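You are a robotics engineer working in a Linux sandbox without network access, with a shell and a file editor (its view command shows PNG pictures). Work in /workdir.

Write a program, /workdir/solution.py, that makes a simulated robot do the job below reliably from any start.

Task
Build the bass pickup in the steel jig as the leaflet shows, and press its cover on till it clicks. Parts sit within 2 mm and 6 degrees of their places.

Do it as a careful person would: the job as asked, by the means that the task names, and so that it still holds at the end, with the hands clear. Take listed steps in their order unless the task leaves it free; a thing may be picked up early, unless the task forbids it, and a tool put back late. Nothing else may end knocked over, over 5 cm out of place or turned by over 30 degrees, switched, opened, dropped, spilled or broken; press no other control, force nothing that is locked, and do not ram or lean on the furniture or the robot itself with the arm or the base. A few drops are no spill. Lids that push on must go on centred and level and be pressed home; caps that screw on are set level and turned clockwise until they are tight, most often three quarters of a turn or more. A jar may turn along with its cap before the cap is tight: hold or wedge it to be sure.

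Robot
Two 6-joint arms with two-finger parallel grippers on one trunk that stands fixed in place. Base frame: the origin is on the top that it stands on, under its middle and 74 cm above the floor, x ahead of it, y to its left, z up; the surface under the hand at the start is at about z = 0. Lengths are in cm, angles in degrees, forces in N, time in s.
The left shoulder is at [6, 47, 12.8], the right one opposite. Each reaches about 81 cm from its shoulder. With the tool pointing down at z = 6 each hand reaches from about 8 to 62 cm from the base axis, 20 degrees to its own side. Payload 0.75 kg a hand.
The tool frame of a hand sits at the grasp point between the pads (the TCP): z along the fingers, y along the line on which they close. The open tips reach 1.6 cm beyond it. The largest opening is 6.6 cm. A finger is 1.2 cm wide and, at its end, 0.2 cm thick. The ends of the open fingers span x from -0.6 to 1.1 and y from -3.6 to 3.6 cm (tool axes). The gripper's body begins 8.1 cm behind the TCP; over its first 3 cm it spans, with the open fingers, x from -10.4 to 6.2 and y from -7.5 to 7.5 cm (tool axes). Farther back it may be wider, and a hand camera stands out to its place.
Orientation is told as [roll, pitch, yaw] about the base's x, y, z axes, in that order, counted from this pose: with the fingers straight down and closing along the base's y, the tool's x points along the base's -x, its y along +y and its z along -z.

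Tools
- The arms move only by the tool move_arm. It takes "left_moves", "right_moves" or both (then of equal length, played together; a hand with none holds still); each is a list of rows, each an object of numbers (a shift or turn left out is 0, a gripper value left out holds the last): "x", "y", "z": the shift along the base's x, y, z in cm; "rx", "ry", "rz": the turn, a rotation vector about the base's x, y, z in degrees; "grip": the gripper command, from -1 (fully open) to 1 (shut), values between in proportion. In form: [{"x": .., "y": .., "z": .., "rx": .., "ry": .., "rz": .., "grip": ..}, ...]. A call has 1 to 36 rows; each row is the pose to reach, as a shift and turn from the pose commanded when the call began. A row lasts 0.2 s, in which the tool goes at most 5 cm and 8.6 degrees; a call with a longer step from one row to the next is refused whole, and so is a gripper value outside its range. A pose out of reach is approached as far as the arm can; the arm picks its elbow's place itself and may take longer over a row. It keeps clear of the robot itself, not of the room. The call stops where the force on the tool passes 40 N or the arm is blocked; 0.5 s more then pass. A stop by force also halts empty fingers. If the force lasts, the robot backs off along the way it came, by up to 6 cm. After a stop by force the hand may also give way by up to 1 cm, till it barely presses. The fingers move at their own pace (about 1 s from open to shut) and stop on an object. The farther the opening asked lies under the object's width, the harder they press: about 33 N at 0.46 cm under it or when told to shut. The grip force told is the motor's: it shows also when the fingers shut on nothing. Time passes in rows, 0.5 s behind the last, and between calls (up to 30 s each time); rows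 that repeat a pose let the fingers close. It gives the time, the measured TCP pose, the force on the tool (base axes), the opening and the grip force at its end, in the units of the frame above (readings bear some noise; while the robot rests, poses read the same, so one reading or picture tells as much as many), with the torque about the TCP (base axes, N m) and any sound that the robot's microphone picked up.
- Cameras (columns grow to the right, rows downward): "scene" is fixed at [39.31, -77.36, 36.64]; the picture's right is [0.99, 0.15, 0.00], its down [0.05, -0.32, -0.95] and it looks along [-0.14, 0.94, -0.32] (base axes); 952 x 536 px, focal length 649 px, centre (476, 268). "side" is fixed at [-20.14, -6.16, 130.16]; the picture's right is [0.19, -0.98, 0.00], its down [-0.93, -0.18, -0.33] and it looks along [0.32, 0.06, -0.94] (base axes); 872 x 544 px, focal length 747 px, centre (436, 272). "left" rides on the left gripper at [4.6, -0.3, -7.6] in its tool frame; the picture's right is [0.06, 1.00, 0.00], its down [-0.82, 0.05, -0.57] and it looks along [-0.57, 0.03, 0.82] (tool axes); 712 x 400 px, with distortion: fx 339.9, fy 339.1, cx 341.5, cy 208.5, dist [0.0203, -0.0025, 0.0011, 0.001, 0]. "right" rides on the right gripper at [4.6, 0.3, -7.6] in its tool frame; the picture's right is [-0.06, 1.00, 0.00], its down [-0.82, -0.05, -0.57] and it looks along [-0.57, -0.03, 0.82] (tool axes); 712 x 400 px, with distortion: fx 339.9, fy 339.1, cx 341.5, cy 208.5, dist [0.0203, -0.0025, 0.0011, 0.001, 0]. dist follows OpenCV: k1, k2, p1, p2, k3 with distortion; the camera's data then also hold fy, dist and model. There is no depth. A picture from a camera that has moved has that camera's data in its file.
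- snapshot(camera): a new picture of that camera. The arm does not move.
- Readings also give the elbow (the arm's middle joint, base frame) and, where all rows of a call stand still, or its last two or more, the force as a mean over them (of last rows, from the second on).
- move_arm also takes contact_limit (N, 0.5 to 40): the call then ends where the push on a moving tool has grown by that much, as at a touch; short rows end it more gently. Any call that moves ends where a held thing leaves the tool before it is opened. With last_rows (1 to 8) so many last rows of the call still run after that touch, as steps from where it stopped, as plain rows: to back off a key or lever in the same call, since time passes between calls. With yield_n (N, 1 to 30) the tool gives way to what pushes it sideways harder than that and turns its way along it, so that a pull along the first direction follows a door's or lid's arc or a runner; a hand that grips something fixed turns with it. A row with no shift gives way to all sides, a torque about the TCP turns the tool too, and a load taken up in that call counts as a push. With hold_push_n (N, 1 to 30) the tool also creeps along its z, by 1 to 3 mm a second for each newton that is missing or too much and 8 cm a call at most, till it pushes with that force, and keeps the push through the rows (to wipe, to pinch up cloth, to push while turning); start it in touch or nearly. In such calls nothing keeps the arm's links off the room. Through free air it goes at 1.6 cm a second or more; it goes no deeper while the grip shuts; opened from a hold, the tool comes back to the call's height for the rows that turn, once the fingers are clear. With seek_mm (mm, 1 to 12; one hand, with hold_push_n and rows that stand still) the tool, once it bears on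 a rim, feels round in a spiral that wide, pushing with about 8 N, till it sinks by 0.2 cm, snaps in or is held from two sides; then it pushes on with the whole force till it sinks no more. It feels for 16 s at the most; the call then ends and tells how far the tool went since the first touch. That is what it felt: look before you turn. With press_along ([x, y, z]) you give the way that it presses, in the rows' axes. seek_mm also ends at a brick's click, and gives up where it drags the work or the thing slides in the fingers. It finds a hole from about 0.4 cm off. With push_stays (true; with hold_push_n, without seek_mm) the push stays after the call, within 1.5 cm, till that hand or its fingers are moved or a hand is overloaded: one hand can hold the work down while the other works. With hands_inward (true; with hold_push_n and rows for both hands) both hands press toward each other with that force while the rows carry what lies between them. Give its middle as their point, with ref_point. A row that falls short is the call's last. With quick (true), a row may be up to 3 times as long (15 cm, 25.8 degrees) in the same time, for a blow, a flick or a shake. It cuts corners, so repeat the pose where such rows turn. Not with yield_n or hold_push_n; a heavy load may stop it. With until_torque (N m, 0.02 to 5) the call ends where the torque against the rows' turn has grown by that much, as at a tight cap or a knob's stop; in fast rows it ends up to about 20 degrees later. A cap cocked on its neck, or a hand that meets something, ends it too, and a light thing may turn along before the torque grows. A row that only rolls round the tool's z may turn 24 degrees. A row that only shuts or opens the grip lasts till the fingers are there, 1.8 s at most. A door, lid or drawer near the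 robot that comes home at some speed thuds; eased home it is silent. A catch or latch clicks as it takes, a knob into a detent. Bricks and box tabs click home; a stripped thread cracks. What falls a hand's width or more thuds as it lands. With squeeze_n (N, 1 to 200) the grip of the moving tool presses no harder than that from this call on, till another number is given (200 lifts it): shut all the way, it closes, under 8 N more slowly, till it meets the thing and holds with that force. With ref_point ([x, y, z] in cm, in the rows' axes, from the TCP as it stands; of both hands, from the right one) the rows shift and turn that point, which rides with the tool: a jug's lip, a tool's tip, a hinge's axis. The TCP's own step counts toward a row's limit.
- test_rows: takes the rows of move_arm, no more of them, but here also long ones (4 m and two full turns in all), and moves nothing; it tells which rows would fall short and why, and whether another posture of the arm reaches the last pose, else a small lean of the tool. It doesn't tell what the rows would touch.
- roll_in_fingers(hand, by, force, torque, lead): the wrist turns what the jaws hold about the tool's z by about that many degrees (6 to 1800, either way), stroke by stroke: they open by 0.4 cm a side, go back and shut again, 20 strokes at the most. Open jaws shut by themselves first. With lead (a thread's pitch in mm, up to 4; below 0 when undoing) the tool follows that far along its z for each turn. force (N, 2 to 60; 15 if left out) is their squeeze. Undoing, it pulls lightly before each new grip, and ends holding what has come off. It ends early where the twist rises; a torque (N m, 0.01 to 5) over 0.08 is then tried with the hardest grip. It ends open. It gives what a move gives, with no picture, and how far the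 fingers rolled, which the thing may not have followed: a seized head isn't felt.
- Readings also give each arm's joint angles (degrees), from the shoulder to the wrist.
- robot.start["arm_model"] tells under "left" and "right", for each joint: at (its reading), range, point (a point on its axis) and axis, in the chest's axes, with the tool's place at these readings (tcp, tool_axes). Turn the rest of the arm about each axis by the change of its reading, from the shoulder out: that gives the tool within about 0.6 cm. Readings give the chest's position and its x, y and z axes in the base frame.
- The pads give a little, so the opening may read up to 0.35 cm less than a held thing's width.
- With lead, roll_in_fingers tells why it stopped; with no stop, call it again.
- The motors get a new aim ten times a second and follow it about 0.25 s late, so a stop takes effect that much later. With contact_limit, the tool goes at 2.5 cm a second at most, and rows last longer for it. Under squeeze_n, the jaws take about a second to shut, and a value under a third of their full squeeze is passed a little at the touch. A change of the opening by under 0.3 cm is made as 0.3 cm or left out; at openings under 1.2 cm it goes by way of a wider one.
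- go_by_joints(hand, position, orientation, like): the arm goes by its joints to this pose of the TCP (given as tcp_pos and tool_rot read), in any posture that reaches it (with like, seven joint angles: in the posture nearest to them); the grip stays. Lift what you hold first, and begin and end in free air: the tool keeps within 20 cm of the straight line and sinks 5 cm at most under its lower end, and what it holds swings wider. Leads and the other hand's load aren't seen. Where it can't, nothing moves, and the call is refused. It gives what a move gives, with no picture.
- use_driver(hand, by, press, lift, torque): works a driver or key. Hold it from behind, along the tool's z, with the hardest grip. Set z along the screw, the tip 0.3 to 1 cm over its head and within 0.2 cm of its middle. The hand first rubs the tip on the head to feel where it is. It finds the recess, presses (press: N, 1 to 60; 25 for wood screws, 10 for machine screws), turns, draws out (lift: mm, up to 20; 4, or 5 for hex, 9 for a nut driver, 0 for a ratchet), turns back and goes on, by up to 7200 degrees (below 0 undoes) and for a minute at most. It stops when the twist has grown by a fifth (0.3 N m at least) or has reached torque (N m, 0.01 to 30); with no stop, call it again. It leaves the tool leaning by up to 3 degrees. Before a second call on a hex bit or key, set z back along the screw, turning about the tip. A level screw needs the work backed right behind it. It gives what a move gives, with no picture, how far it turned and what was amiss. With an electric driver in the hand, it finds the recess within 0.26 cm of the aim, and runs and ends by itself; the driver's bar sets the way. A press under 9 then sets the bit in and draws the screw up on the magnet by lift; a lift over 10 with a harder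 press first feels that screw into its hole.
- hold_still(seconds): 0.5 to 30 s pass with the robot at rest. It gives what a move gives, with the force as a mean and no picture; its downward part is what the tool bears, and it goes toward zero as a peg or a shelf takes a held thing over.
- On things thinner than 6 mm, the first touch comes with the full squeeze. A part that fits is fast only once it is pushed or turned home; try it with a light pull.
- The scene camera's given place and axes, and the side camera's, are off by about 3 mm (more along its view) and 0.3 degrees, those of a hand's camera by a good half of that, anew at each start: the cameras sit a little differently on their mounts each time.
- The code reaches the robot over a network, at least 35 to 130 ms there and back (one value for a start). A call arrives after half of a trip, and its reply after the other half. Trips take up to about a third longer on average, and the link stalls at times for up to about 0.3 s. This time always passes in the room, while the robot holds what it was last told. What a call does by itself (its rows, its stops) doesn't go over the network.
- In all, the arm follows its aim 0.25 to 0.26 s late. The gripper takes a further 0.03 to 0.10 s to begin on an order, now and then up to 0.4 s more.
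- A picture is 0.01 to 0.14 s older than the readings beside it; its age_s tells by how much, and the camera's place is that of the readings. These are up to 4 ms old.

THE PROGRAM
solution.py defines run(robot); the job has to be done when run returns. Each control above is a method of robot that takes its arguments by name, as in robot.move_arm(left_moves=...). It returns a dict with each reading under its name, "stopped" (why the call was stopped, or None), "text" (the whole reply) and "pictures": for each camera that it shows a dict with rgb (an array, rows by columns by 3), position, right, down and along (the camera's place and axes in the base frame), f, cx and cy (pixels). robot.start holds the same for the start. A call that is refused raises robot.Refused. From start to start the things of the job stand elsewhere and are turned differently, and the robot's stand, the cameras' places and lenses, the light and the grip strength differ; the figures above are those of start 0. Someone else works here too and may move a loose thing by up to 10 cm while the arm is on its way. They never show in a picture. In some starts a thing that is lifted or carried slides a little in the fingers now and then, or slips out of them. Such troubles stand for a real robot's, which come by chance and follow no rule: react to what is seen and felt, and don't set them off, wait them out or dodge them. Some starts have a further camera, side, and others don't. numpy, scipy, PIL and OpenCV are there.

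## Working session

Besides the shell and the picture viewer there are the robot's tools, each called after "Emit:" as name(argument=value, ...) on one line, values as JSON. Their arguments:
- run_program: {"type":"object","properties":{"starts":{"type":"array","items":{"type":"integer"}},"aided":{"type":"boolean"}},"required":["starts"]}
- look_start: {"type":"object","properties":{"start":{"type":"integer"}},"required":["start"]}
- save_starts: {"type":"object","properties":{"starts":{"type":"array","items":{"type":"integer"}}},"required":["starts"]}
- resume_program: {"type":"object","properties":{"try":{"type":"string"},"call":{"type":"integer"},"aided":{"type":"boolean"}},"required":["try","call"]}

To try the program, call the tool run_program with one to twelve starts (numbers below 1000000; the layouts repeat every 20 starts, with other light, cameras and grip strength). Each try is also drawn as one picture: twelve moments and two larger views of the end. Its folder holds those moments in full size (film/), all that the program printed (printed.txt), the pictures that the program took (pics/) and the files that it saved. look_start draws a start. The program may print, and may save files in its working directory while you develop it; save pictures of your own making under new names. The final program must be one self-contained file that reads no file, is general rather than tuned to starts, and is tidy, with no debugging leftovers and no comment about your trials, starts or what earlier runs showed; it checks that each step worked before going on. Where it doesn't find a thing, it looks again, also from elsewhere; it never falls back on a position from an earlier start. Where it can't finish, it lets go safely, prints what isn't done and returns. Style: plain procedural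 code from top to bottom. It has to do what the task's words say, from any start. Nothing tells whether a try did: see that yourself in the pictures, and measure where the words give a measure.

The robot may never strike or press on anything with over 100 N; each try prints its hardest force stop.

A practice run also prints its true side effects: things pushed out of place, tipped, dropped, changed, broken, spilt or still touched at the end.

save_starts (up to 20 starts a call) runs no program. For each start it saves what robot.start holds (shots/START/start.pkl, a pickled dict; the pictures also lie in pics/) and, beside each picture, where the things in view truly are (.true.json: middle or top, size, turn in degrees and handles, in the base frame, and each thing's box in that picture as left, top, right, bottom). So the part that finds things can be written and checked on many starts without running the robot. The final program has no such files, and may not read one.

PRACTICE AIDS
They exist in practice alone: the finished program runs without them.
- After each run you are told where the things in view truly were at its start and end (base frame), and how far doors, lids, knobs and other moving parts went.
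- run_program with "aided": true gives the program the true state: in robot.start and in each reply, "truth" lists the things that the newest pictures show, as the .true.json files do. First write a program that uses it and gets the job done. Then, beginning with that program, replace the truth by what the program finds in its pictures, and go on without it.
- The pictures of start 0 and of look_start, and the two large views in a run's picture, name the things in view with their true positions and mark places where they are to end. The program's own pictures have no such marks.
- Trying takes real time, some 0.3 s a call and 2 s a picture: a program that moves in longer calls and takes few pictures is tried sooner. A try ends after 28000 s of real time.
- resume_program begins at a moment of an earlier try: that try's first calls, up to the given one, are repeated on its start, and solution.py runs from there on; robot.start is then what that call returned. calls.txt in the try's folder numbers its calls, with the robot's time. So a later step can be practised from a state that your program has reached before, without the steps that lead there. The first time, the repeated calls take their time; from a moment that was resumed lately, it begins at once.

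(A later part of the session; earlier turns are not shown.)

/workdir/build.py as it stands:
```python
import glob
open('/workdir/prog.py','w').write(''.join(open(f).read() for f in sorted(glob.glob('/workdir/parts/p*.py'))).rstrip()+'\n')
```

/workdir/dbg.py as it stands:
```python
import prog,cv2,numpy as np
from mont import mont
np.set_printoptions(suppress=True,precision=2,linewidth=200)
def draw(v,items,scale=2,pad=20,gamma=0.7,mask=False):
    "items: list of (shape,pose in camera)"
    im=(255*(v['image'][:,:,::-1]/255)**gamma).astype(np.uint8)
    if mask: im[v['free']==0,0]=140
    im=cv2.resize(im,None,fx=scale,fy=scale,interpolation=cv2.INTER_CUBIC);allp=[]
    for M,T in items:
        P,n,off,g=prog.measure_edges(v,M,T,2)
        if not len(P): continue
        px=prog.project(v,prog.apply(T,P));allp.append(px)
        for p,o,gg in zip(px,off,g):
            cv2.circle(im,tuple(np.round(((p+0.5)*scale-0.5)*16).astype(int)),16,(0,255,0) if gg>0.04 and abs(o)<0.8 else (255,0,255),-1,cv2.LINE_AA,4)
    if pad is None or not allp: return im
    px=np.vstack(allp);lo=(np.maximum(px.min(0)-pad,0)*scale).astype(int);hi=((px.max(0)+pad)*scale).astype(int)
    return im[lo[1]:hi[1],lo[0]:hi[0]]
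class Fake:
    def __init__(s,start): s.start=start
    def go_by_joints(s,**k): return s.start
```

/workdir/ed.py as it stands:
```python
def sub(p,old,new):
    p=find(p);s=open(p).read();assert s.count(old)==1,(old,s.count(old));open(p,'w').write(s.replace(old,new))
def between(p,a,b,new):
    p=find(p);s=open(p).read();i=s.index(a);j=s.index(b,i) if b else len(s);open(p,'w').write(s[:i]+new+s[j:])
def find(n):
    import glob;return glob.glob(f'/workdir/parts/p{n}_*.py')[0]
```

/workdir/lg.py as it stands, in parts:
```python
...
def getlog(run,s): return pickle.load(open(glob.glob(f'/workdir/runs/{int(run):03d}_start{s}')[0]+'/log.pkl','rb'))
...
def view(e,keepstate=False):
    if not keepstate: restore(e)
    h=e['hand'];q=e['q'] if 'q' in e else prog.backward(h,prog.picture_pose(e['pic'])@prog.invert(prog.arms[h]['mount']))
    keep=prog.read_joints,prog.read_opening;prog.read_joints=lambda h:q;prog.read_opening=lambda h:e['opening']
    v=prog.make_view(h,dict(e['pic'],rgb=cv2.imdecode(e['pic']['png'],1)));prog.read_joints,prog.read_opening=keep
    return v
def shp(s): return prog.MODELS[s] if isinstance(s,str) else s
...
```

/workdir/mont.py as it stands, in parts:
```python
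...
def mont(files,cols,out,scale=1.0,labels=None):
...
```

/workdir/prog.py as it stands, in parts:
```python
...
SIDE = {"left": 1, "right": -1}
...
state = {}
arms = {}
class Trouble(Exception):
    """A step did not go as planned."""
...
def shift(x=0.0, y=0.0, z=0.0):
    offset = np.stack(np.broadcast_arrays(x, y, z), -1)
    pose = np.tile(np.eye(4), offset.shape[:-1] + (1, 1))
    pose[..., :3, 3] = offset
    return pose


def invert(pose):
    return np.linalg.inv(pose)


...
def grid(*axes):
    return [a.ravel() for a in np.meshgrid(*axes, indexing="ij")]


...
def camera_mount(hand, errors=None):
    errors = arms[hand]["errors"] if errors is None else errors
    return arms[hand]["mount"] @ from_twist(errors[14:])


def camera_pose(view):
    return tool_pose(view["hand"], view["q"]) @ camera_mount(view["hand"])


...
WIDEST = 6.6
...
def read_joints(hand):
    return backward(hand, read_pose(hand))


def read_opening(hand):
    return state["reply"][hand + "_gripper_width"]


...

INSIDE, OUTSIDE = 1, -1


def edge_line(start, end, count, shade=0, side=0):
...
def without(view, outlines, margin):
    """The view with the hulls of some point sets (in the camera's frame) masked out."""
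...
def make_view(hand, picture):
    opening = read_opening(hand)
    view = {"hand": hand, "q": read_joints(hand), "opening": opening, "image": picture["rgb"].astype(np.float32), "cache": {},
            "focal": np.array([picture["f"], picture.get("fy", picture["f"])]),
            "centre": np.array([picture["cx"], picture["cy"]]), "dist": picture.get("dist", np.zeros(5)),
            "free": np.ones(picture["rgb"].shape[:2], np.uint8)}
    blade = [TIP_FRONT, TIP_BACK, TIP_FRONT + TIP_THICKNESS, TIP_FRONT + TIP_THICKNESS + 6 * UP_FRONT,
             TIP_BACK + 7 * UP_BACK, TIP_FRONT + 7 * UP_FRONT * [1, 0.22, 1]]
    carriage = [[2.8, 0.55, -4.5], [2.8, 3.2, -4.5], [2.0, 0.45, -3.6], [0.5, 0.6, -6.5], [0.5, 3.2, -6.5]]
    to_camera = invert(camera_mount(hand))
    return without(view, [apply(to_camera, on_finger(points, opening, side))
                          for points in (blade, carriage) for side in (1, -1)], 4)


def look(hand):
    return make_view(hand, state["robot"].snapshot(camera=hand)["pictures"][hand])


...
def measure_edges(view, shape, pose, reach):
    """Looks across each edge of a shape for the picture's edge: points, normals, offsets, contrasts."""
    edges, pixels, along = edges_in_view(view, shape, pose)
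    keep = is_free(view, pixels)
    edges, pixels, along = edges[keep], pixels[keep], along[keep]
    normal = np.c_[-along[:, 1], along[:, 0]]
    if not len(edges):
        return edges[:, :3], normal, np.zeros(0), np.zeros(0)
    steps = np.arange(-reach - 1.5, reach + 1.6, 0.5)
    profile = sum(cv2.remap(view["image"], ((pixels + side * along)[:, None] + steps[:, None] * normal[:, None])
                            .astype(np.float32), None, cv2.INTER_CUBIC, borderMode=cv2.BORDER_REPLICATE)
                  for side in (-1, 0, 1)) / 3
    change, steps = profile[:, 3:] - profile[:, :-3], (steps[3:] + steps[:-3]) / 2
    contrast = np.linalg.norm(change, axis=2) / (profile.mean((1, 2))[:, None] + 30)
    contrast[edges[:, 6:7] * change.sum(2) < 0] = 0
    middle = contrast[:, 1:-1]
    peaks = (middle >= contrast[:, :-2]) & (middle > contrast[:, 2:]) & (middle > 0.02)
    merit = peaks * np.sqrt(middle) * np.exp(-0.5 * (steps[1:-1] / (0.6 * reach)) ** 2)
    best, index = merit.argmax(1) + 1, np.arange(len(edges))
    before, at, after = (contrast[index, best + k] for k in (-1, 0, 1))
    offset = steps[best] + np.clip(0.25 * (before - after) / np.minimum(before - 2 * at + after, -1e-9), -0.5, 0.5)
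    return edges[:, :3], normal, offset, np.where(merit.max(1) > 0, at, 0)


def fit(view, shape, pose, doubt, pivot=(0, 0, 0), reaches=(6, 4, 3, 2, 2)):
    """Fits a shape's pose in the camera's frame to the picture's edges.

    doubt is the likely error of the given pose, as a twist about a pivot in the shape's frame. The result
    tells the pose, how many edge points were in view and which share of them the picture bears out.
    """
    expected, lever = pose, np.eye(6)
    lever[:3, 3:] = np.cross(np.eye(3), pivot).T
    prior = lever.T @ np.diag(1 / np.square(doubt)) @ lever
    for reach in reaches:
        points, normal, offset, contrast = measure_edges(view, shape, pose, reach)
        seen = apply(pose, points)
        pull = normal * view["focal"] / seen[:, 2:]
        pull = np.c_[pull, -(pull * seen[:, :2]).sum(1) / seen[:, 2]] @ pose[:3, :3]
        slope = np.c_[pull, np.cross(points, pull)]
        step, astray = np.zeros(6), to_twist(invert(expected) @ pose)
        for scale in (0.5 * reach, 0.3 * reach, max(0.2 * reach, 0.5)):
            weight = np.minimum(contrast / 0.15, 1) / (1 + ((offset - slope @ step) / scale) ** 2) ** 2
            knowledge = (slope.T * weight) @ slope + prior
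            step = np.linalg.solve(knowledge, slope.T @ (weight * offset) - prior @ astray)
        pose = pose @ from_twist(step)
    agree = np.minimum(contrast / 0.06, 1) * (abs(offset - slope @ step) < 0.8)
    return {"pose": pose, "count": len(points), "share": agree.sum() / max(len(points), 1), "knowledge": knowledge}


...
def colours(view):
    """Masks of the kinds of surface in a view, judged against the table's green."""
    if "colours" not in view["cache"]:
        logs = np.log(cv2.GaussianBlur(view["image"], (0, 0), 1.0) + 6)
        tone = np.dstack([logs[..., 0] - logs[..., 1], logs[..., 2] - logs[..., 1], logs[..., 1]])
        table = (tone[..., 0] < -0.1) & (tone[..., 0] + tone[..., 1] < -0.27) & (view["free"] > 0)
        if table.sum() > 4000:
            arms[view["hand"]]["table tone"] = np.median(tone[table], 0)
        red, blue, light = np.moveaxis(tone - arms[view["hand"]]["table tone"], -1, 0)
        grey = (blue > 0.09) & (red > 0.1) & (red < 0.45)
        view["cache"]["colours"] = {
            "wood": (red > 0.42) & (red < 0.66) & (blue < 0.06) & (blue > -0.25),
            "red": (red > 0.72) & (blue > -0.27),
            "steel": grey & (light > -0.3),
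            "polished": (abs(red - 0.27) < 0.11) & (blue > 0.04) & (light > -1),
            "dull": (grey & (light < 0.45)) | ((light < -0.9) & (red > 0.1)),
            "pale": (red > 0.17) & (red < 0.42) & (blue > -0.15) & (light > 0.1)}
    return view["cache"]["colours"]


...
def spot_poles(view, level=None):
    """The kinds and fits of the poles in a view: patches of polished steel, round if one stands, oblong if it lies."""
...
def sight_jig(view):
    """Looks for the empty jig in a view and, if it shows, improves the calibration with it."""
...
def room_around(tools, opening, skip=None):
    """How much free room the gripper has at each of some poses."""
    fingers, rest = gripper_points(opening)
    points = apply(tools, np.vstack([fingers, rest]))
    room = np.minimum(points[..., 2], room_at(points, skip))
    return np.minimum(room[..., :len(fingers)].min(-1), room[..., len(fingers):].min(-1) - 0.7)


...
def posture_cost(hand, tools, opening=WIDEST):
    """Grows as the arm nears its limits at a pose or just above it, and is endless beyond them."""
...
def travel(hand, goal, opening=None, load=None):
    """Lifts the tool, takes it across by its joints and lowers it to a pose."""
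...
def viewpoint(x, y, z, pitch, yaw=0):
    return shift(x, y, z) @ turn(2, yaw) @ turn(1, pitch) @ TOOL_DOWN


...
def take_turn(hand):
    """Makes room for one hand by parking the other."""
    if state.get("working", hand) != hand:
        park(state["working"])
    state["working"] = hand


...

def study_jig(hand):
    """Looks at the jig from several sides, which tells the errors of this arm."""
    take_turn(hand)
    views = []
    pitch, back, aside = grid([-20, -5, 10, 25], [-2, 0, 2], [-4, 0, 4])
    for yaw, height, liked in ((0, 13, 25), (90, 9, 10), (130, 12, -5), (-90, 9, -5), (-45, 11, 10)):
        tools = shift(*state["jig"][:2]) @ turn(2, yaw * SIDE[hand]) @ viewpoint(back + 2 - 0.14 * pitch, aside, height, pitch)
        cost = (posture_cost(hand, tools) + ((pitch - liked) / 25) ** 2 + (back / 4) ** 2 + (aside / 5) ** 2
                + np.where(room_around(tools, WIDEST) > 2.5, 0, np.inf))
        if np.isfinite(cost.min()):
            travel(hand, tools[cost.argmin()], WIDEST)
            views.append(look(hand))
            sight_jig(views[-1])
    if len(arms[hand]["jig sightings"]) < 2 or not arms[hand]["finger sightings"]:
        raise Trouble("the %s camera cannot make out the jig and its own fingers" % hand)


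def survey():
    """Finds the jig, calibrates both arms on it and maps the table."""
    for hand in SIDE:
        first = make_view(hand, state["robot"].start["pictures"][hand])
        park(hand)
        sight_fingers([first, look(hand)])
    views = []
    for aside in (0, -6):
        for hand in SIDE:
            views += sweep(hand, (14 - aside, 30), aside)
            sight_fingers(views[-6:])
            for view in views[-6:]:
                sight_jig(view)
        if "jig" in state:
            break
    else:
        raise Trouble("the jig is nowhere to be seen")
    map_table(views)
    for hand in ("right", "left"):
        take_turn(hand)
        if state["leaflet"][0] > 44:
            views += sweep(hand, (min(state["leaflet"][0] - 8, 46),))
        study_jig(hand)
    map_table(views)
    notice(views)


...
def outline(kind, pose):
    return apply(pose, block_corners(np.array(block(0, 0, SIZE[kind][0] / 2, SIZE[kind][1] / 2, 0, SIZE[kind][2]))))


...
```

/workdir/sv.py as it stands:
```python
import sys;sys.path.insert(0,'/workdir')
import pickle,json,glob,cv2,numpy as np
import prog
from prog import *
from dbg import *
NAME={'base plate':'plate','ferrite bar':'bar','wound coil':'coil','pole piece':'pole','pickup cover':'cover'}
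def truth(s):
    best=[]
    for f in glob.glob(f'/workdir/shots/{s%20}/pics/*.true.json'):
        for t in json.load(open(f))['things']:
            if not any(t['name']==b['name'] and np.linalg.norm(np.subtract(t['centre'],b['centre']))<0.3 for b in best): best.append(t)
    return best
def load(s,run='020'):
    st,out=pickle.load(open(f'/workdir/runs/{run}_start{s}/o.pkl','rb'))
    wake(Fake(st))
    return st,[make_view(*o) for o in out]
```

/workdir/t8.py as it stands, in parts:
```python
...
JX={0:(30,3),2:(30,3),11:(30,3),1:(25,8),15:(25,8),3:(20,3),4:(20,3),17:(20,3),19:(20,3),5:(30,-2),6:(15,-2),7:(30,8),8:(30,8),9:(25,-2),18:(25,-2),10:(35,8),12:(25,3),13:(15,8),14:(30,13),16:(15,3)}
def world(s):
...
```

View /workdir/tmp/v.png

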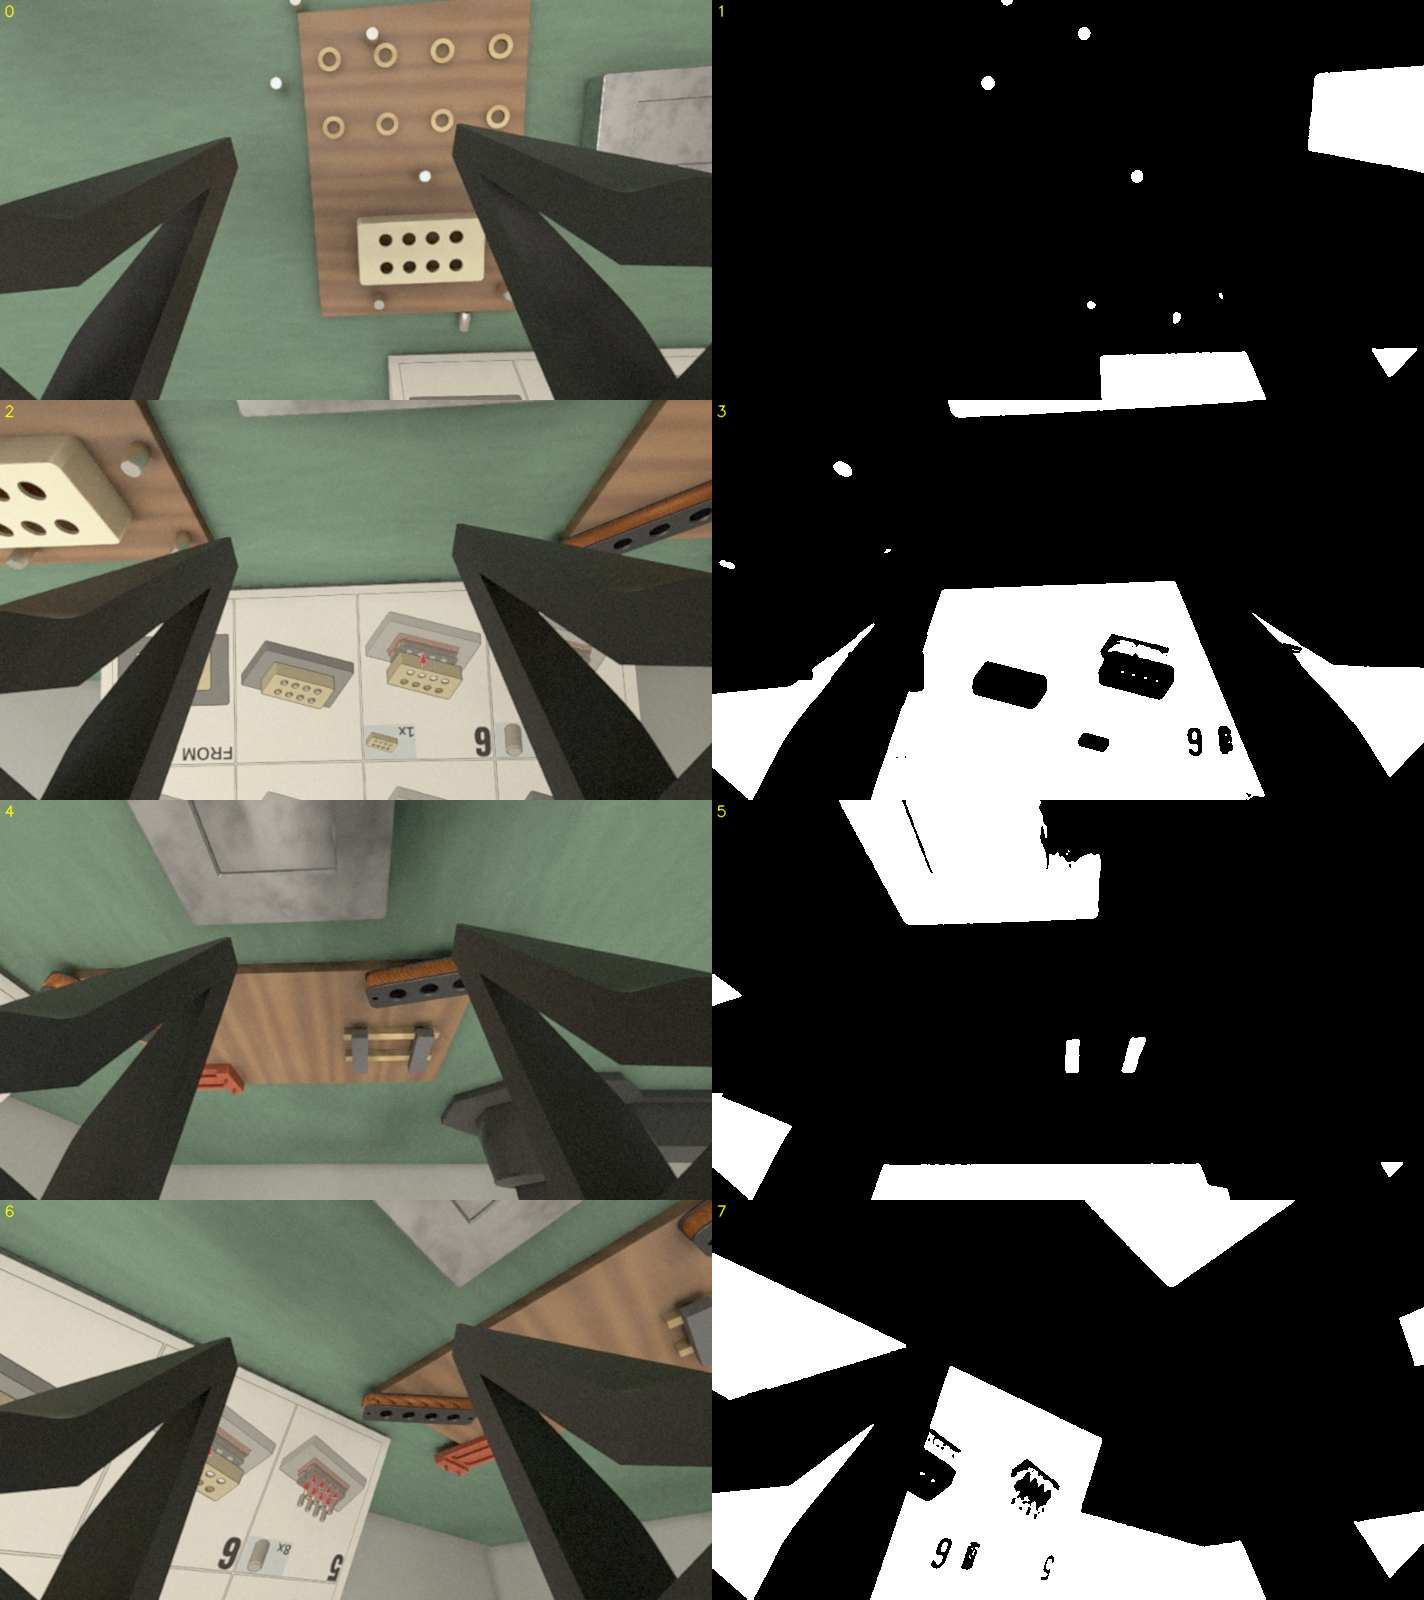

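```bash
cd /workdir; cat > t38.py <<'E'
from lg import *
from prog import *
np.set_printoptions(suppress=True,precision=2,linewidth=200)
def grain(v):
    b=cv2.blur(v['image'],(1,3));d=np.linalg.norm(b[:,2:]-b[:,:-2],axis=2);m=b[:,1:-1].mean(2)
    return np.array([np.median(d[(m>lo)&(m<hi)]) if ((m>lo)&(m<hi)).sum()>500 else np.nan for lo,hi in ((0,25),(25,50),(50,90),(90,150),(150,250),(0,256))])
for run,s in ((26,1),(26,3),(26,7),(26,9),(27,6),(27,8),(27,13),(27,16)):
    L=getlog(run,s)
    for h in SIDE:
        E=[e for e in L if e['hand']==h and e['by']=='take_aim'][::6][:6] or [e for e in L if e['hand']==h][3:6]
        G=[];T=[];N=[]
        for e in E:
            v=view(e);G.append(grain(v))
            for tag,sh,p in e['fits']:
                if tag=='work':
                    d=[0.2, 0.2, 0.1, 0.006, 0.006, 0.01];T.append(fit(v,sh,p,d)['share']);N+=[fit(v,sh,p@shift(a,b),d)['share'] for a,b in ((.7,.6),(-.6,.9),(.5,-.7))]
        print(run,s,h,np.nanmedian(G,0),'true',np.array(T),'null',np.percentile(N,[50,100]) if N else '')
E
python3 t38.py 2>/dev/null
```

```text
26 1 left [1.55 1.56 2.19 1.94 2.53 1.76] true [0.55 0.71 0.74 0.59 0.53 0.52] null [0.29 0.41]
26 1 right [3.21 3.09 3.57 3.28 4.55 3.32] true [0.71 0.76 0.7 ] null [0.46 0.48]
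26 3 left [2.79 2.93 3.29 3.08 3.7  3.01] true [0.64 0.73 0.73 0.62 0.59 0.74] null [0.42 0.51]
26 3 right [3.33 3.11 3.19 3.3  4.24 3.28] true [0.75 0.76 0.77 0.78 0.74 0.75] null [0.45 0.52]
26 7 left [1.7  1.7  2.13 2.   2.53 1.91] true [0.58 0.72 0.51 0.55 0.88] null [0.29 0.43]
26 7 right [1.37 1.25 2.01 1.87 3.19 1.53] true [0.68 0.62 0.62 0.68 0.69 0.38] null [0.27 0.33]
26 9 left [2.24 2.36 2.6  2.49 3.97 2.45] true [0.58 0.8  0.55 0.6  0.82] null [0.32 0.44]
26 9 right [2.45 2.45 2.69 2.73 3.89 2.6 ] true [0.8  0.7  0.79 0.73 0.63] null [0.45 0.5 ]
27 6 left [1.55 1.56 2.15 2.04 3.38 1.78] true [0.64 0.69 0.7  0.46] null [0.23 0.34]
27 6 right [1.87 1.72 2.04 2.07 3.46 1.96] true [0.88 0.78] null [0.3 0.3]
27 8 left [1.73 1.8  2.53 2.13 2.56 1.97] true [0.6  0.73 0.57] null [0.31 0.37]
27 8 right [2.94 2.92 3.2  3.18 4.   3.08] true [0.41 0.46 0.45 0.45 0.41 0.44] null [0.43 0.71]
27 13 left [1.37 1.45 4.07 2.36 4.29 1.94] true [0.47] null [0.24 0.27]
27 13 right [1.15 1.11 1.8  1.7  2.13 1.49] true [] null 
27 16 left [1.63 2.43 2.69 2.36 3.73 2.13] true [0.5] null [0.23 0.32]
27 16 right [2.24 2.36 3.32 2.56 2.92 2.62] true [] null 
```

```bash
cd /workdir; python3 - <<'E'
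from ed import *
sub(3,'''    contrast = np.linalg.norm(change, axis=2) / (profile.mean((1, 2))[:, None] + 30)
''','''    contrast = np.maximum(np.linalg.norm(change, axis=2) - KG * view["grain"], 0) / (profile.mean((1, 2))[:, None] + 30)
''')
sub(3,'(middle > 0.02)','(middle > KP)')
sub(3,'np.minimum(contrast / 0.06, 1)','np.minimum(contrast / KA, 1)')
sub(3,'''    opening = read_opening(hand)
    view = {"hand": hand, "q": read_joints(hand), "opening": opening, "image": picture["rgb"].astype(np.float32), "cache": {},
''','''    opening, image = read_opening(hand), picture["rgb"].astype(np.float32)
    smooth = cv2.blur(image, (1, 3))
    view = {"hand": hand, "q": read_joints(hand), "opening": opening, "image": image, "cache": {},
            "grain": np.median(np.linalg.norm(smooth[:, 2:] - smooth[:, :-2], axis=2)),
''')
sub(3,'INSIDE, OUTSIDE = 1, -1\n','INSIDE, OUTSIDE = 1, -1\nKG, KP, KA = 0, 0.02, 0.06\n')
E
python3 build.py; cat > t39.py <<'E'
from lg import *
from prog import *
import collections
np.set_printoptions(suppress=True,precision=2,linewidth=200)
SET=[(0,.02,.06),(1.0,.015,.04),(1.4,.01,.03),(1.8,.005,.02),(1.4,.015,.05)]
R=collections.defaultdict(list);rng=np.random.default_rng(0)
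for run,s in eval(sys.argv[1]):
    L=getlog(run,s);seen=collections.Counter()
    for k,e in enumerate(L):
        if not e['fits']: continue
        v=None
        for tag,sh,p in e['fits']:
            kind=e['state'][0]['held'][1] if 'held' in e['state'][0] else (sh if isinstance(sh,str) else 'insp')
            if 'pole' in kind and tag=='again' or (s==8 and e['hand']=='right' and tag=='work'): continue
            key=tag,kind;seen[key]+=1
            if seen[key]%(6 if kind=='pole' else 2)!=1: continue
            v=v or view(e);u=v
            if tag=='work' and 'held' in state:
                u=without(v,[outline(kind,invert(state['held'][2]@camera_mount(e['hand'])))],5)
            d=[0.2, 0.2, 0.1, 0.006, 0.006, 0.01] if tag=='work' else [.25,.1,.15,.05,.05,.03];row=[]
            for c in SET:
                prog.KG,prog.KP,prog.KA=c
                row.append([fit(u,shp(sh),p,d)['share'],max(fit(u,shp(sh),p@shift(a,b),d)['share'] for a,b in ((.7,.6),(-.6,.7),(.5,-.7)))])
            R[key].append(row)
pickle.dump(dict(R),open(sys.argv[2],'wb'))
E
python3 t39.py "((26,1),(26,3),(27,13),(27,8))" tmp/a.pkl & python3 t39.py "((26,7),(26,9),(27,6),(27,16))" tmp/b.pkl; wait; python3 - <<'E'
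import pickle,numpy as np
np.set_printoptions(suppress=True,precision=2,linewidth=200)
A,B=[pickle.load(open(f'/workdir/tmp/{x}.pkl','rb')) for x in 'ab']
for k in sorted(A):
    r=np.array(A[k]+B.get(k,[]));print(k,len(r))
    for i in range(r.shape[1]): print('    true',np.percentile(r[:,i,0],[0,10,50]),'null',np.percentile(r[:,i,1],[50,90,100]))
E
```

```text
('again', 'bar') 27
    true [0.8  0.82 0.88] null [0.34 0.5  0.54]
    true [0.8  0.82 0.86] null [0.25 0.35 0.44]
    true [0.8  0.82 0.86] null [0.25 0.33 0.4 ]
    true [0.8  0.82 0.86] null [0.23 0.3  0.38]
    true [0.8  0.82 0.86] null [0.18 0.27 0.34]
('again', 'coil') 19
    true [0.77 0.83 0.95] null [0.4  0.45 0.51]
    true [0.76 0.84 0.95] null [0.26 0.3  0.36]
    true [0.76 0.83 0.95] null [0.24 0.27 0.3 ]
    true [0.76 0.83 0.95] null [0.23 0.25 0.26]
    true [0.76 0.83 0.95] null [0.21 0.24 0.26]
('again', 'cover') 5
    true [0.95 0.96 0.97] null [0.26 0.29 0.3 ]
    true [0.96 0.96 0.97] null [0.2  0.21 0.22]
    true [0.96 0.96 0.97] null [0.19 0.22 0.22]
    true [0.96 0.96 0.97] null [0.18 0.21 0.21]
    true [0.96 0.96 0.97] null [0.17 0.19 0.2 ]
('again', 'plate') 9
    true [0.15 0.66 0.89] null [0.4  0.45 0.46]
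    true [0.09 0.65 0.89] null [0.36 0.38 0.38]
    true [0.07 0.64 0.9 ] null [0.34 0.36 0.36]
    true [0.06 0.64 0.89] null [0.32 0.36 0.37]
    true [0.03 0.63 0.89] null [0.31 0.34 0.35]
('held', 'bar') 29
    true [0.76 0.92 0.97] null [0.47 0.64 0.69]
    true [0.76 0.9  0.97] null [0.29 0.44 0.49]
    true [0.74 0.91 0.97] null [0.25 0.34 0.44]
    true [0.7  0.89 0.97] null [0.22 0.34 0.37]
    true [0.74 0.9  0.97] null [0.21 0.28 0.37]
('held', 'coil') 44
    true [0.71 0.88 0.93] null [0.4  0.49 0.56]
    true [0.7  0.87 0.93] null [0.26 0.32 0.39]
    true [0.7  0.86 0.93] null [0.24 0.27 0.3 ]
    true [0.7  0.86 0.92] null [0.22 0.25 0.29]
    true [0.7  0.86 0.92] null [0.21 0.24 0.26]
('held', 'cover') 13
    true [0.79 0.81 0.88] null [0.36 0.37 0.38]
    true [0.79 0.8  0.87] null [0.22 0.27 0.3 ]
    true [0.79 0.8  0.88] null [0.21 0.24 0.3 ]
    true [0.78 0.8  0.88] null [0.21 0.22 0.27]
    true [0.79 0.8  0.87] null [0.18 0.2  0.25]
('held', 'plate') 18
    true [0.82 0.88 0.93] null [0.39 0.46 0.47]
    true [0.81 0.85 0.93] null [0.32 0.37 0.4 ]
    true [0.81 0.85 0.93] null [0.31 0.38 0.39]
    true [0.76 0.83 0.93] null [0.29 0.37 0.4 ]
    true [0.81 0.85 0.93] null [0.28 0.36 0.37]
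('held', 'pole') 13
    true [0.62 0.62 0.82] null [0.72 0.89 0.97]
    true [0.61 0.62 0.82] null [0.54 0.66 0.67]
    true [0.52 0.59 0.8 ] null [0.53 0.63 0.65]
    true [0.59 0.62 0.82] null [0.52 0.61 0.7 ]
    true [0.51 0.59 0.8 ] null [0.48 0.6  0.65]
('insp', 'bar') 6
    true [0.96 0.97 0.99] null [0.5  0.62 0.67]
    true [0.96 0.97 0.99] null [0.45 0.48 0.48]
    true [0.96 0.97 0.99] null [0.43 0.46 0.47]
    true [0.96 0.97 0.99] null [0.41 0.44 0.45]
    true [0.96 0.97 0.99] null [0.39 0.43 0.43]
('insp', 'coil') 10
    true [0.67 0.78 0.92] null [0.39 0.42 0.45]
    true [0.67 0.77 0.92] null [0.26 0.29 0.29]
    true [0.67 0.77 0.91] null [0.24 0.26 0.27]
    true [0.67 0.77 0.91] null [0.22 0.25 0.25]
    true [0.67 0.77 0.91] null [0.21 0.22 0.23]
('insp', 'cover') 3
    true [0.88 0.88 0.89] null [0.27 0.31 0.32]
    true [0.88 0.88 0.89] null [0.21 0.22 0.22]
    true [0.88 0.88 0.89] null [0.2 0.2 0.2]
    true [0.88 0.88 0.89] null [0.2  0.21 0.21]
    true [0.88 0.88 0.88] null [0.17 0.18 0.18]
('insp', 'plate') 8
    true [0.84 0.85 0.88] null [0.33 0.39 0.45]
    true [0.84 0.84 0.88] null [0.29 0.3  0.31]
    true [0.84 0.84 0.88] null [0.28 0.29 0.29]
    true [0.83 0.83 0.88] null [0.28 0.29 0.3 ]
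    true [0.83 0.84 0.88] null [0.26 0.28 0.28]
('work', 'bar') 29
    true [0.75 0.8  0.87] null [0.29 0.46 0.5 ]
    true [0.75 0.79 0.86] null [0.25 0.33 0.37]
    true [0.75 0.79 0.86] null [0.25 0.32 0.36]
    true [0.75 0.79 0.86] null [0.23 0.32 0.34]
    true [0.75 0.79 0.86] null [0.21 0.3  0.32]
('work', 'coil') 44
    true [0.78 0.81 0.9 ] null [0.3  0.41 0.52]
    true [0.77 0.8  0.9 ] null [0.22 0.29 0.43]
    true [0.75 0.81 0.9 ] null [0.21 0.28 0.37]
    true [0.75 0.8  0.9 ] null [0.21 0.3  0.35]
    true [0.75 0.81 0.9 ] null [0.17 0.25 0.33]
('work', 'cover') 13
    true [0.79 0.81 0.95] null [0.51 0.63 0.64]
    true [0.77 0.81 0.95] null [0.35 0.41 0.44]
    true [0.76 0.81 0.95] null [0.34 0.38 0.4 ]
    true [0.76 0.81 0.95] null [0.31 0.34 0.37]
    true [0.76 0.81 0.95] null [0.28 0.34 0.35]
('work', 'insp') 52
    true [0.33 0.59 0.78] null [0.39 0.48 0.49]
    true [0.33 0.54 0.77] null [0.3  0.35 0.39]
    true [0.34 0.52 0.77] null [0.27 0.33 0.37]
    true [0.36 0.52 0.77] null [0.25 0.33 0.35]
    true [0.34 0.51 0.77] null [0.23 0.3  0.33]
('work', 'plate') 18
    true [0.78 0.84 0.93] null [0.29 0.4  0.41]
    true [0.78 0.83 0.93] null [0.24 0.3  0.36]
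    true [0.78 0.83 0.93] null [0.23 0.31 0.36]
    true [0.78 0.83 0.93] null [0.21 0.32 0.34]
    true [0.78 0.83 0.93] null [0.18 0.26 0.3 ]
('work', 'pole') 25
    true [0.59 0.63 0.75] null [0.41 0.5  0.53]
    true [0.59 0.62 0.75] null [0.27 0.34 0.35]
    true [0.58 0.62 0.75] null [0.24 0.29 0.3 ]
    true [0.59 0.62 0.75] null [0.22 0.26 0.28]
    true [0.58 0.62 0.75] null [0.19 0.25 0.27]
```

```bash
cd /workdir; python3 - <<'E'
from ed import *
sub(3,'KG, KP, KA = 0, 0.02, 0.06\n','')
sub(3,'KG * view','1.4 * view');sub(3,'> KP)','> 0.015)');sub(3,'/ KA,','/ 0.05,')
between(6,'def study_jig','def survey','''def looking_at(x, y, z, distance, pitch, yaw):
    """The tool's pose at which its camera has a point at some distance, just over the fingertips in its picture."""
    return viewpoint(x, y, z, pitch, yaw) @ shift(0.34 * distance - 4.6, 0, 7.6 - 0.94 * distance)


def study_jig(hand):
    """Looks at the jig from several sides, which tells the errors of this arm."""
    take_turn(hand)
    pitch, swing, x, y = grid([-20, -5, 10, 25], [0, -20, 20], [-2, 0, 2], [-3, 0, 3])
    for yaw, distance, liked in ((0, 21, 25), (90, 17, 10), (130, 20, -5), (-90, 17, -5), (-45, 19, 10)):
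        tools = looking_at(state["jig"][0] + x, state["jig"][1] + y, 2, distance, pitch, yaw * SIDE[hand] + swing)
        cost = (posture_cost(hand, tools) + ((pitch - liked) / 25) ** 2 + (swing / 30) ** 2 + (np.hypot(x, y) / 4) ** 2
                + np.where(room_around(tools, WIDEST) > 2.5, 0, np.inf))
        if np.isfinite(cost.min()):
            travel(hand, tools[cost.argmin()], WIDEST)
            sight_jig(look(hand))
    if len(arms[hand]["jig sightings"]) < 2 or not arms[hand]["finger sightings"]:
        raise Trouble("the %s camera cannot make out the jig and its own fingers" % hand)


''')
E
python3 build.py; cat > t40.py <<'E'
from t8 import *
import prog
for s in (0,1,3,5,6,7,9,10,12,13,14,16):
    world(s)
    for h in SIDE:
        out=[]
        prog.travel=lambda hand,t,*a:out.append('%s %d'%(t[:3,3].round(0),round(np.degrees(np.arcsin(t[2,0])))));prog.look=lambda h:0;prog.sight_jig=lambda v:0;state['working']=h
        try: study_jig(h)
        except Trouble: pass
        print(s,JX[s],h,out)
E
python3 t40.py; python3 - <<'E'
from lg import *
from prog import *
L=getlog(27,8);ims=[]
for k in (61,62,63,64):
    v=view(L[k]);ims+=[draw(v,[],1,None),np.repeat((colours(v)['polished']*v['free'])[...,None]*np.uint8(255),3,2)]
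    print(k,v['hand'],[(a,(camera_pose(v)@m['pose'])[:3,3]) for a,m in spot_poles(v)])
mont(ims,2,'tmp/v.png',1,list(range(8)))
E
```

```text
0 (30, 3) left ['[30.  3. 14.] 10', '[30.  3. 10.] 10', '[33.  1. 13.] -5', '[30.  5. 10.] -5', '[30.  3. 12.] 10']
0 (30, 3) right ['[28.  0. 14.] 10', '[30.  3. 10.] 10', '[30.  3. 13.] 10', '[30.  1. 10.] -5', '[28.  1. 12.] -5']
1 (25, 8) left ['[28.  8. 14.] 25', '[25.  8. 10.] 10', '[25.  8. 13.] 10', '[25. 10. 10.] -5', '[25.  8. 12.] 10']
1 (25, 8) right ['[26.  4. 14.] 25', '[25.  8. 10.] 10', '[25.  5. 13.] 10', '[25.  6. 10.] -5', '[23.  6. 12.] -5']
3 (20, 3) left ['[23.  3. 14.] 25', '[20.  3. 10.] 10', '[22.  1. 13.] -5', '[20.  5. 10.] -5', '[20.  3. 12.] 10']
3 (20, 3) right ['[20.  3. 14.] 10', '[20.  3. 10.] 10', '[22.  3. 13.] 10', '[20.  1. 10.] -5', '[20.  3. 12.] 10']
5 (30, -2) left ['[30.  1. 14.] 10', '[30. -2. 10.] 10', '[30. -2. 13.] 10', '[30. -0. 10.] -5', '[28. -0. 12.] -5']
5 (30, -2) right ['[30. -2. 14.] 10', '[30. -2. 10.] 10', '[28. -2. 13.] 10', '[30. -4. 10.] -5', '[30. -2. 12.] 10']
6 (15, -2) left ['[18. -2. 14.] 25', '[17.  0. 10.] 25', '[20. -4. 13.] -5', '[17.  2.  9.] -20', '[17. -2. 12.] 10']
6 (15, -2) right ['[18. -2. 14.] 25', '[17. -4. 10.] 25', '[19.  0. 13.] -5', '[17. -6.  9.] -20', '[17. -2. 12.] 10']
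7 (30, 8) left ['[33.  8. 14.] 25', '[30.  8. 10.] 10', '[33.  6. 13.] -5', '[30. 10. 10.] -5', '[30.  8. 12.] 10']
7 (30, 8) right ['[27.  4. 14.] -5', '[30.  6. 10.] 25', '[30.  5. 13.] 10', '[30.  4.  9.] -20', '[28.  3. 12.] -5']
9 (25, -2) left ['[28. -1. 14.] 25', '[25. -2. 10.] 10', '[25. -2. 13.] 10', '[25. -0. 10.] -5', '[23. -0. 12.] -5']
9 (25, -2) right ['[28. -2. 14.] 25', '[25. -2. 10.] 10', '[27.  0. 13.] -5', '[25. -4. 10.] -5', '[25. -2. 12.] 10']
10 (35, 8) left ['[35.  8. 14.] 10', '[35.  8. 10.] 10', '[38.  6. 13.] -5', '[35. 10. 10.] -5', '[35.  8. 12.] 10']
10 (35, 8) right ['[30.  4. 14.] -5', '[35.  6. 10.] 25', '[33.  6. 13.] 25', '[35.  4.  9.] -20', '[31.  3. 12.] -5']
12 (25, 3) left ['[28.  3. 14.] 25', '[25.  3. 10.] 10', '[27.  1. 13.] -5', '[25.  5. 10.] -5', '[25.  3. 12.] 10']
12 (25, 3) right ['[26.  2. 14.] 25', '[25.  3. 10.] 10', '[25.  3. 13.] 10', '[25.  1. 10.] -5', '[23.  1. 12.] -5']
13 (15, 8) left ['[18.  8. 14.] 25', '[17.  8. 10.] 10', '[17.  6. 13.] -5', '[17. 10. 10.] -5', '[15.  8. 12.] 10']
13 (15, 8) right ['[18.  7. 14.] 25', '[16.  6. 10.] 25', '[16.  4.  9.] -20', '[17.  5. 12.] 10']
14 (30, 13) left ['[33. 13. 14.] 25', '[30. 13. 10.] 10', '[33. 11. 13.] -5', '[30. 15. 10.] -5', '[30. 13. 12.] 10']
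14 (30, 13) right ['[26.  8. 13.] -20', '[30. 11. 10.] 25', '[28. 11. 13.] 25', '[30.  9.  9.] -20', '[26.  9. 11.] -20']
16 (15, 3) left ['[18.  3. 14.] 25', '[17.  3. 10.] 10', '[19.  1. 13.] -5', '[17.  5. 10.] -5', '[17.  3. 12.] 10']
16 (15, 3) right ['[18.  3. 14.] 25', '[17.  1. 10.] 25', '[19.  2. 13.] -5', '[17. -1.  9.] -20', '[17.  3. 12.] 10']
61 left [('pole', array([37.56, -4.35,  0.9 ]))]
62 right [('pole', array([ 24.36, -23.24,   0.  ])), ('pole', array([ 32.08, -12.17,   0.9 ])), ('pole', array([36.3 , -4.97,  0.9 ])), ('pole', array([42.23, -5.4 ,  0.9 ])), ('pole', array([ 42.63, -16.05,   0.9 ])), ('lying pole', array([45.54, -8.39,  0.  ]))]
63 right [('pole', array([ 32.12, -12.39,   0.9 ])), ('pole', array([36.27, -5.25,  0.9 ])), ('pole', array([42.07, -5.65,  0.9 ]))]
64 right [('pole', array([36.37, -5.14,  0.9 ])), ('pole', array([ 42.66, -16.15,   0.9 ])), ('pole', array([42.27, -5.54,  0.9 ])), ('lying pole', array([45.59, -8.51,  0.  ])), ('pole', array([ 56.41, -11.35,   0.  ])), ('pole', array([56.39, -8.46,  0.  ]))]
```

View /workdir/tmp/v.png

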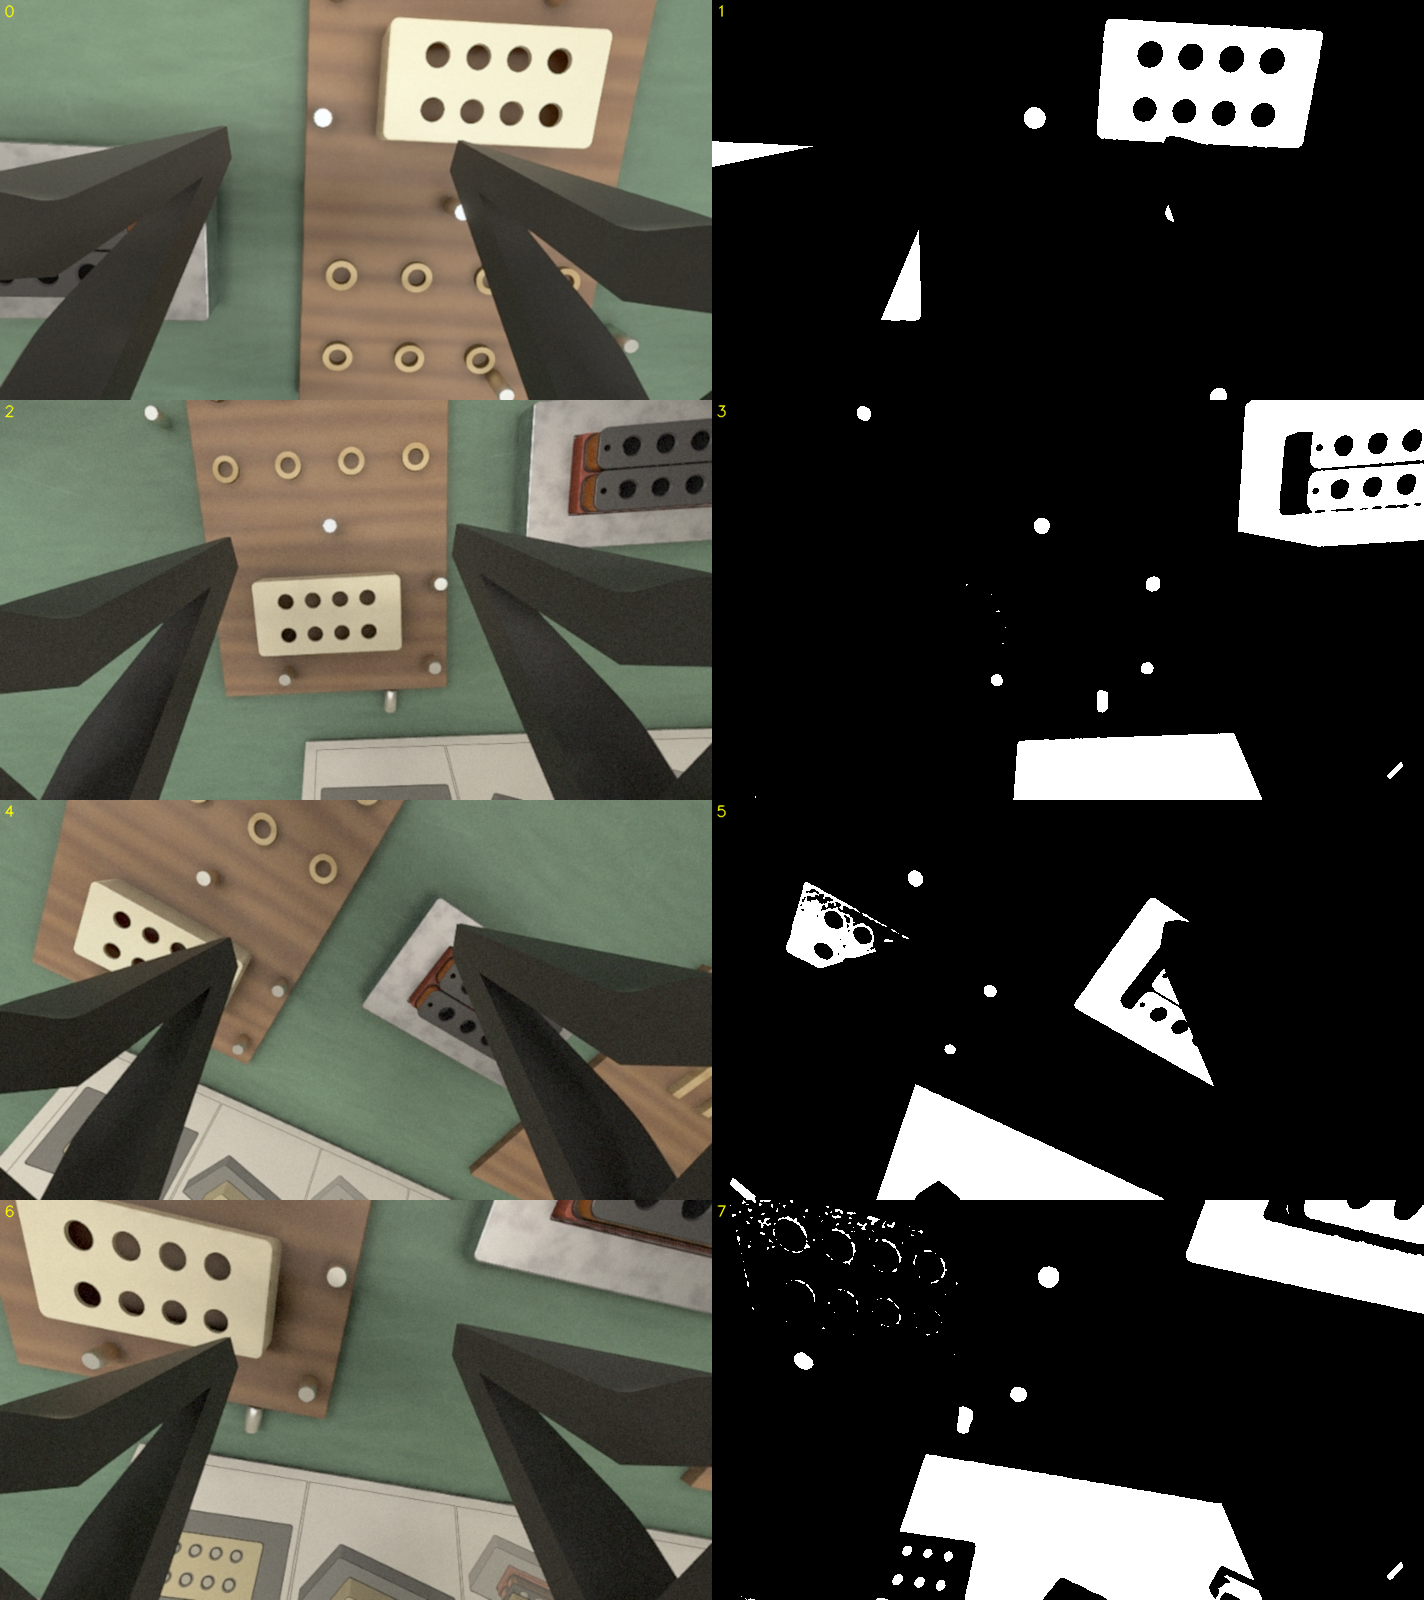

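```bash
cd /workdir; for f in runs/02[1-7]_start*/log.txt; do n=$(grep -c " picked" $f); echo "== $f picks $n"; grep -B3 -A1 "left the tool\|slipped out" $f | grep -v "TROUBLE in send" | cut -c1-170 | head -24; done
```

```text
== runs/021_start0/log.txt picks 7
== runs/021_start9/log.txt picks 12
== runs/022_start0/log.txt picks 16
1288 #788 v206   aim side 0.58 h 1.56 work [ 0.1  0.7 -0.3] sh 0.57/225 | est-true [-0.4 -0.1  0.3] tilt 0/21 F [9.4, 3.4, 2.6]
1297 #794 v206    settle mm [-5.2  2.5 -1.1] [-0.4  0.3  0.4]
1297 #795 v207   aim side 0.55 h 1.63 work [ 0.2  0.8 -0.6] sh 0.52/223 | est-true [-0.5 -0.   0.4] tilt 1/22 F [14.6, 10.7, 5.4]
1297 #796 v207 REPLY move_arm stopped in row 4 (right hand): the held thing left the tool; the commanded pose is now the measured one []
1314 #805 v209  looked about [30.5   2.76  9.32] co[42.4 -8.6  2.1]0.95 po[36.6 -1.9  0.8]0.53 po[36.   3.6  0.8]0.51
== runs/022_start10/log.txt picks 18
== runs/022_start3/log.txt picks 15
 365 #216 v67   again 0.03 coil [18.49  2.61  3.86] sh 0.76/118 | est-true [-0.4  1.6 -0. ] tilt 7/6
 375 #222 v67    settle mm [-0.  -0.9  2. ] [-0.4 -0.1 -0.4]
 377 #223 v67  picked left w 2.14 pinch [-0.89  0.    0.71] axis [ 0.01  0.   -1.  ] q [ 72.  23.  92.   6.  60. 160.]
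 377 #224 v67 REPLY move_arm stopped in row 7 (left hand): the held thing left the tool; the commanded pose is now the measured one []
 392 #232 v69  looked about [18.55  2.36  9.94] co[ 33. -26.   2.]0.94 co[20.1 23.3  1.5]0.91 po[11.1 -9.6  1.9]0.71 po[11.2 24.6  1.6]0.53 po[ 25.4 -11.2   1.9]0.71 po[2
--
 403 #237 v71   again 0.03 coil [20.16 23.2   1.63] sh 0.95/128 | est-true [-0.  -0.3  0. ] tilt 1/0
 408 #240 v71    settle mm [-0.2  0.   0.9] [-0.2  0.1 -0.2]
 410 #241 v71  picked left w 2.14 pinch [-1.   -0.    0.81] axis [ 0. -0. -1.] q [ 59.  -2. 132.   2.  50. 148.]
 410 #242 v71 REPLY move_arm stopped in row 13 (left hand): the held thing left the tool; the commanded pose is now the measured one []
 428 #251 v73  looked about [19.87  6.85 10.41] co[ 33. -26.   2.]0.94 po[11.1 -9.6  1.9]0.71 po[11.2 24.6  1.6]0.53 po[ 25.4 -11.2   1.9]0.71 po[27.5 -7.5  0.6]0.50 po[ 
== runs/022_start9/log.txt picks 22
== runs/026_start1/log.txt picks 14
== runs/026_start3/log.txt picks 17
== runs/026_start7/log.txt picks 20
== runs/026_start9/log.txt picks 14
== runs/027_start13/log.txt picks 1
== runs/027_start16/log.txt picks 1
== runs/027_start6/log.txt picks 8
== runs/027_start8/log.txt picks 13
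```

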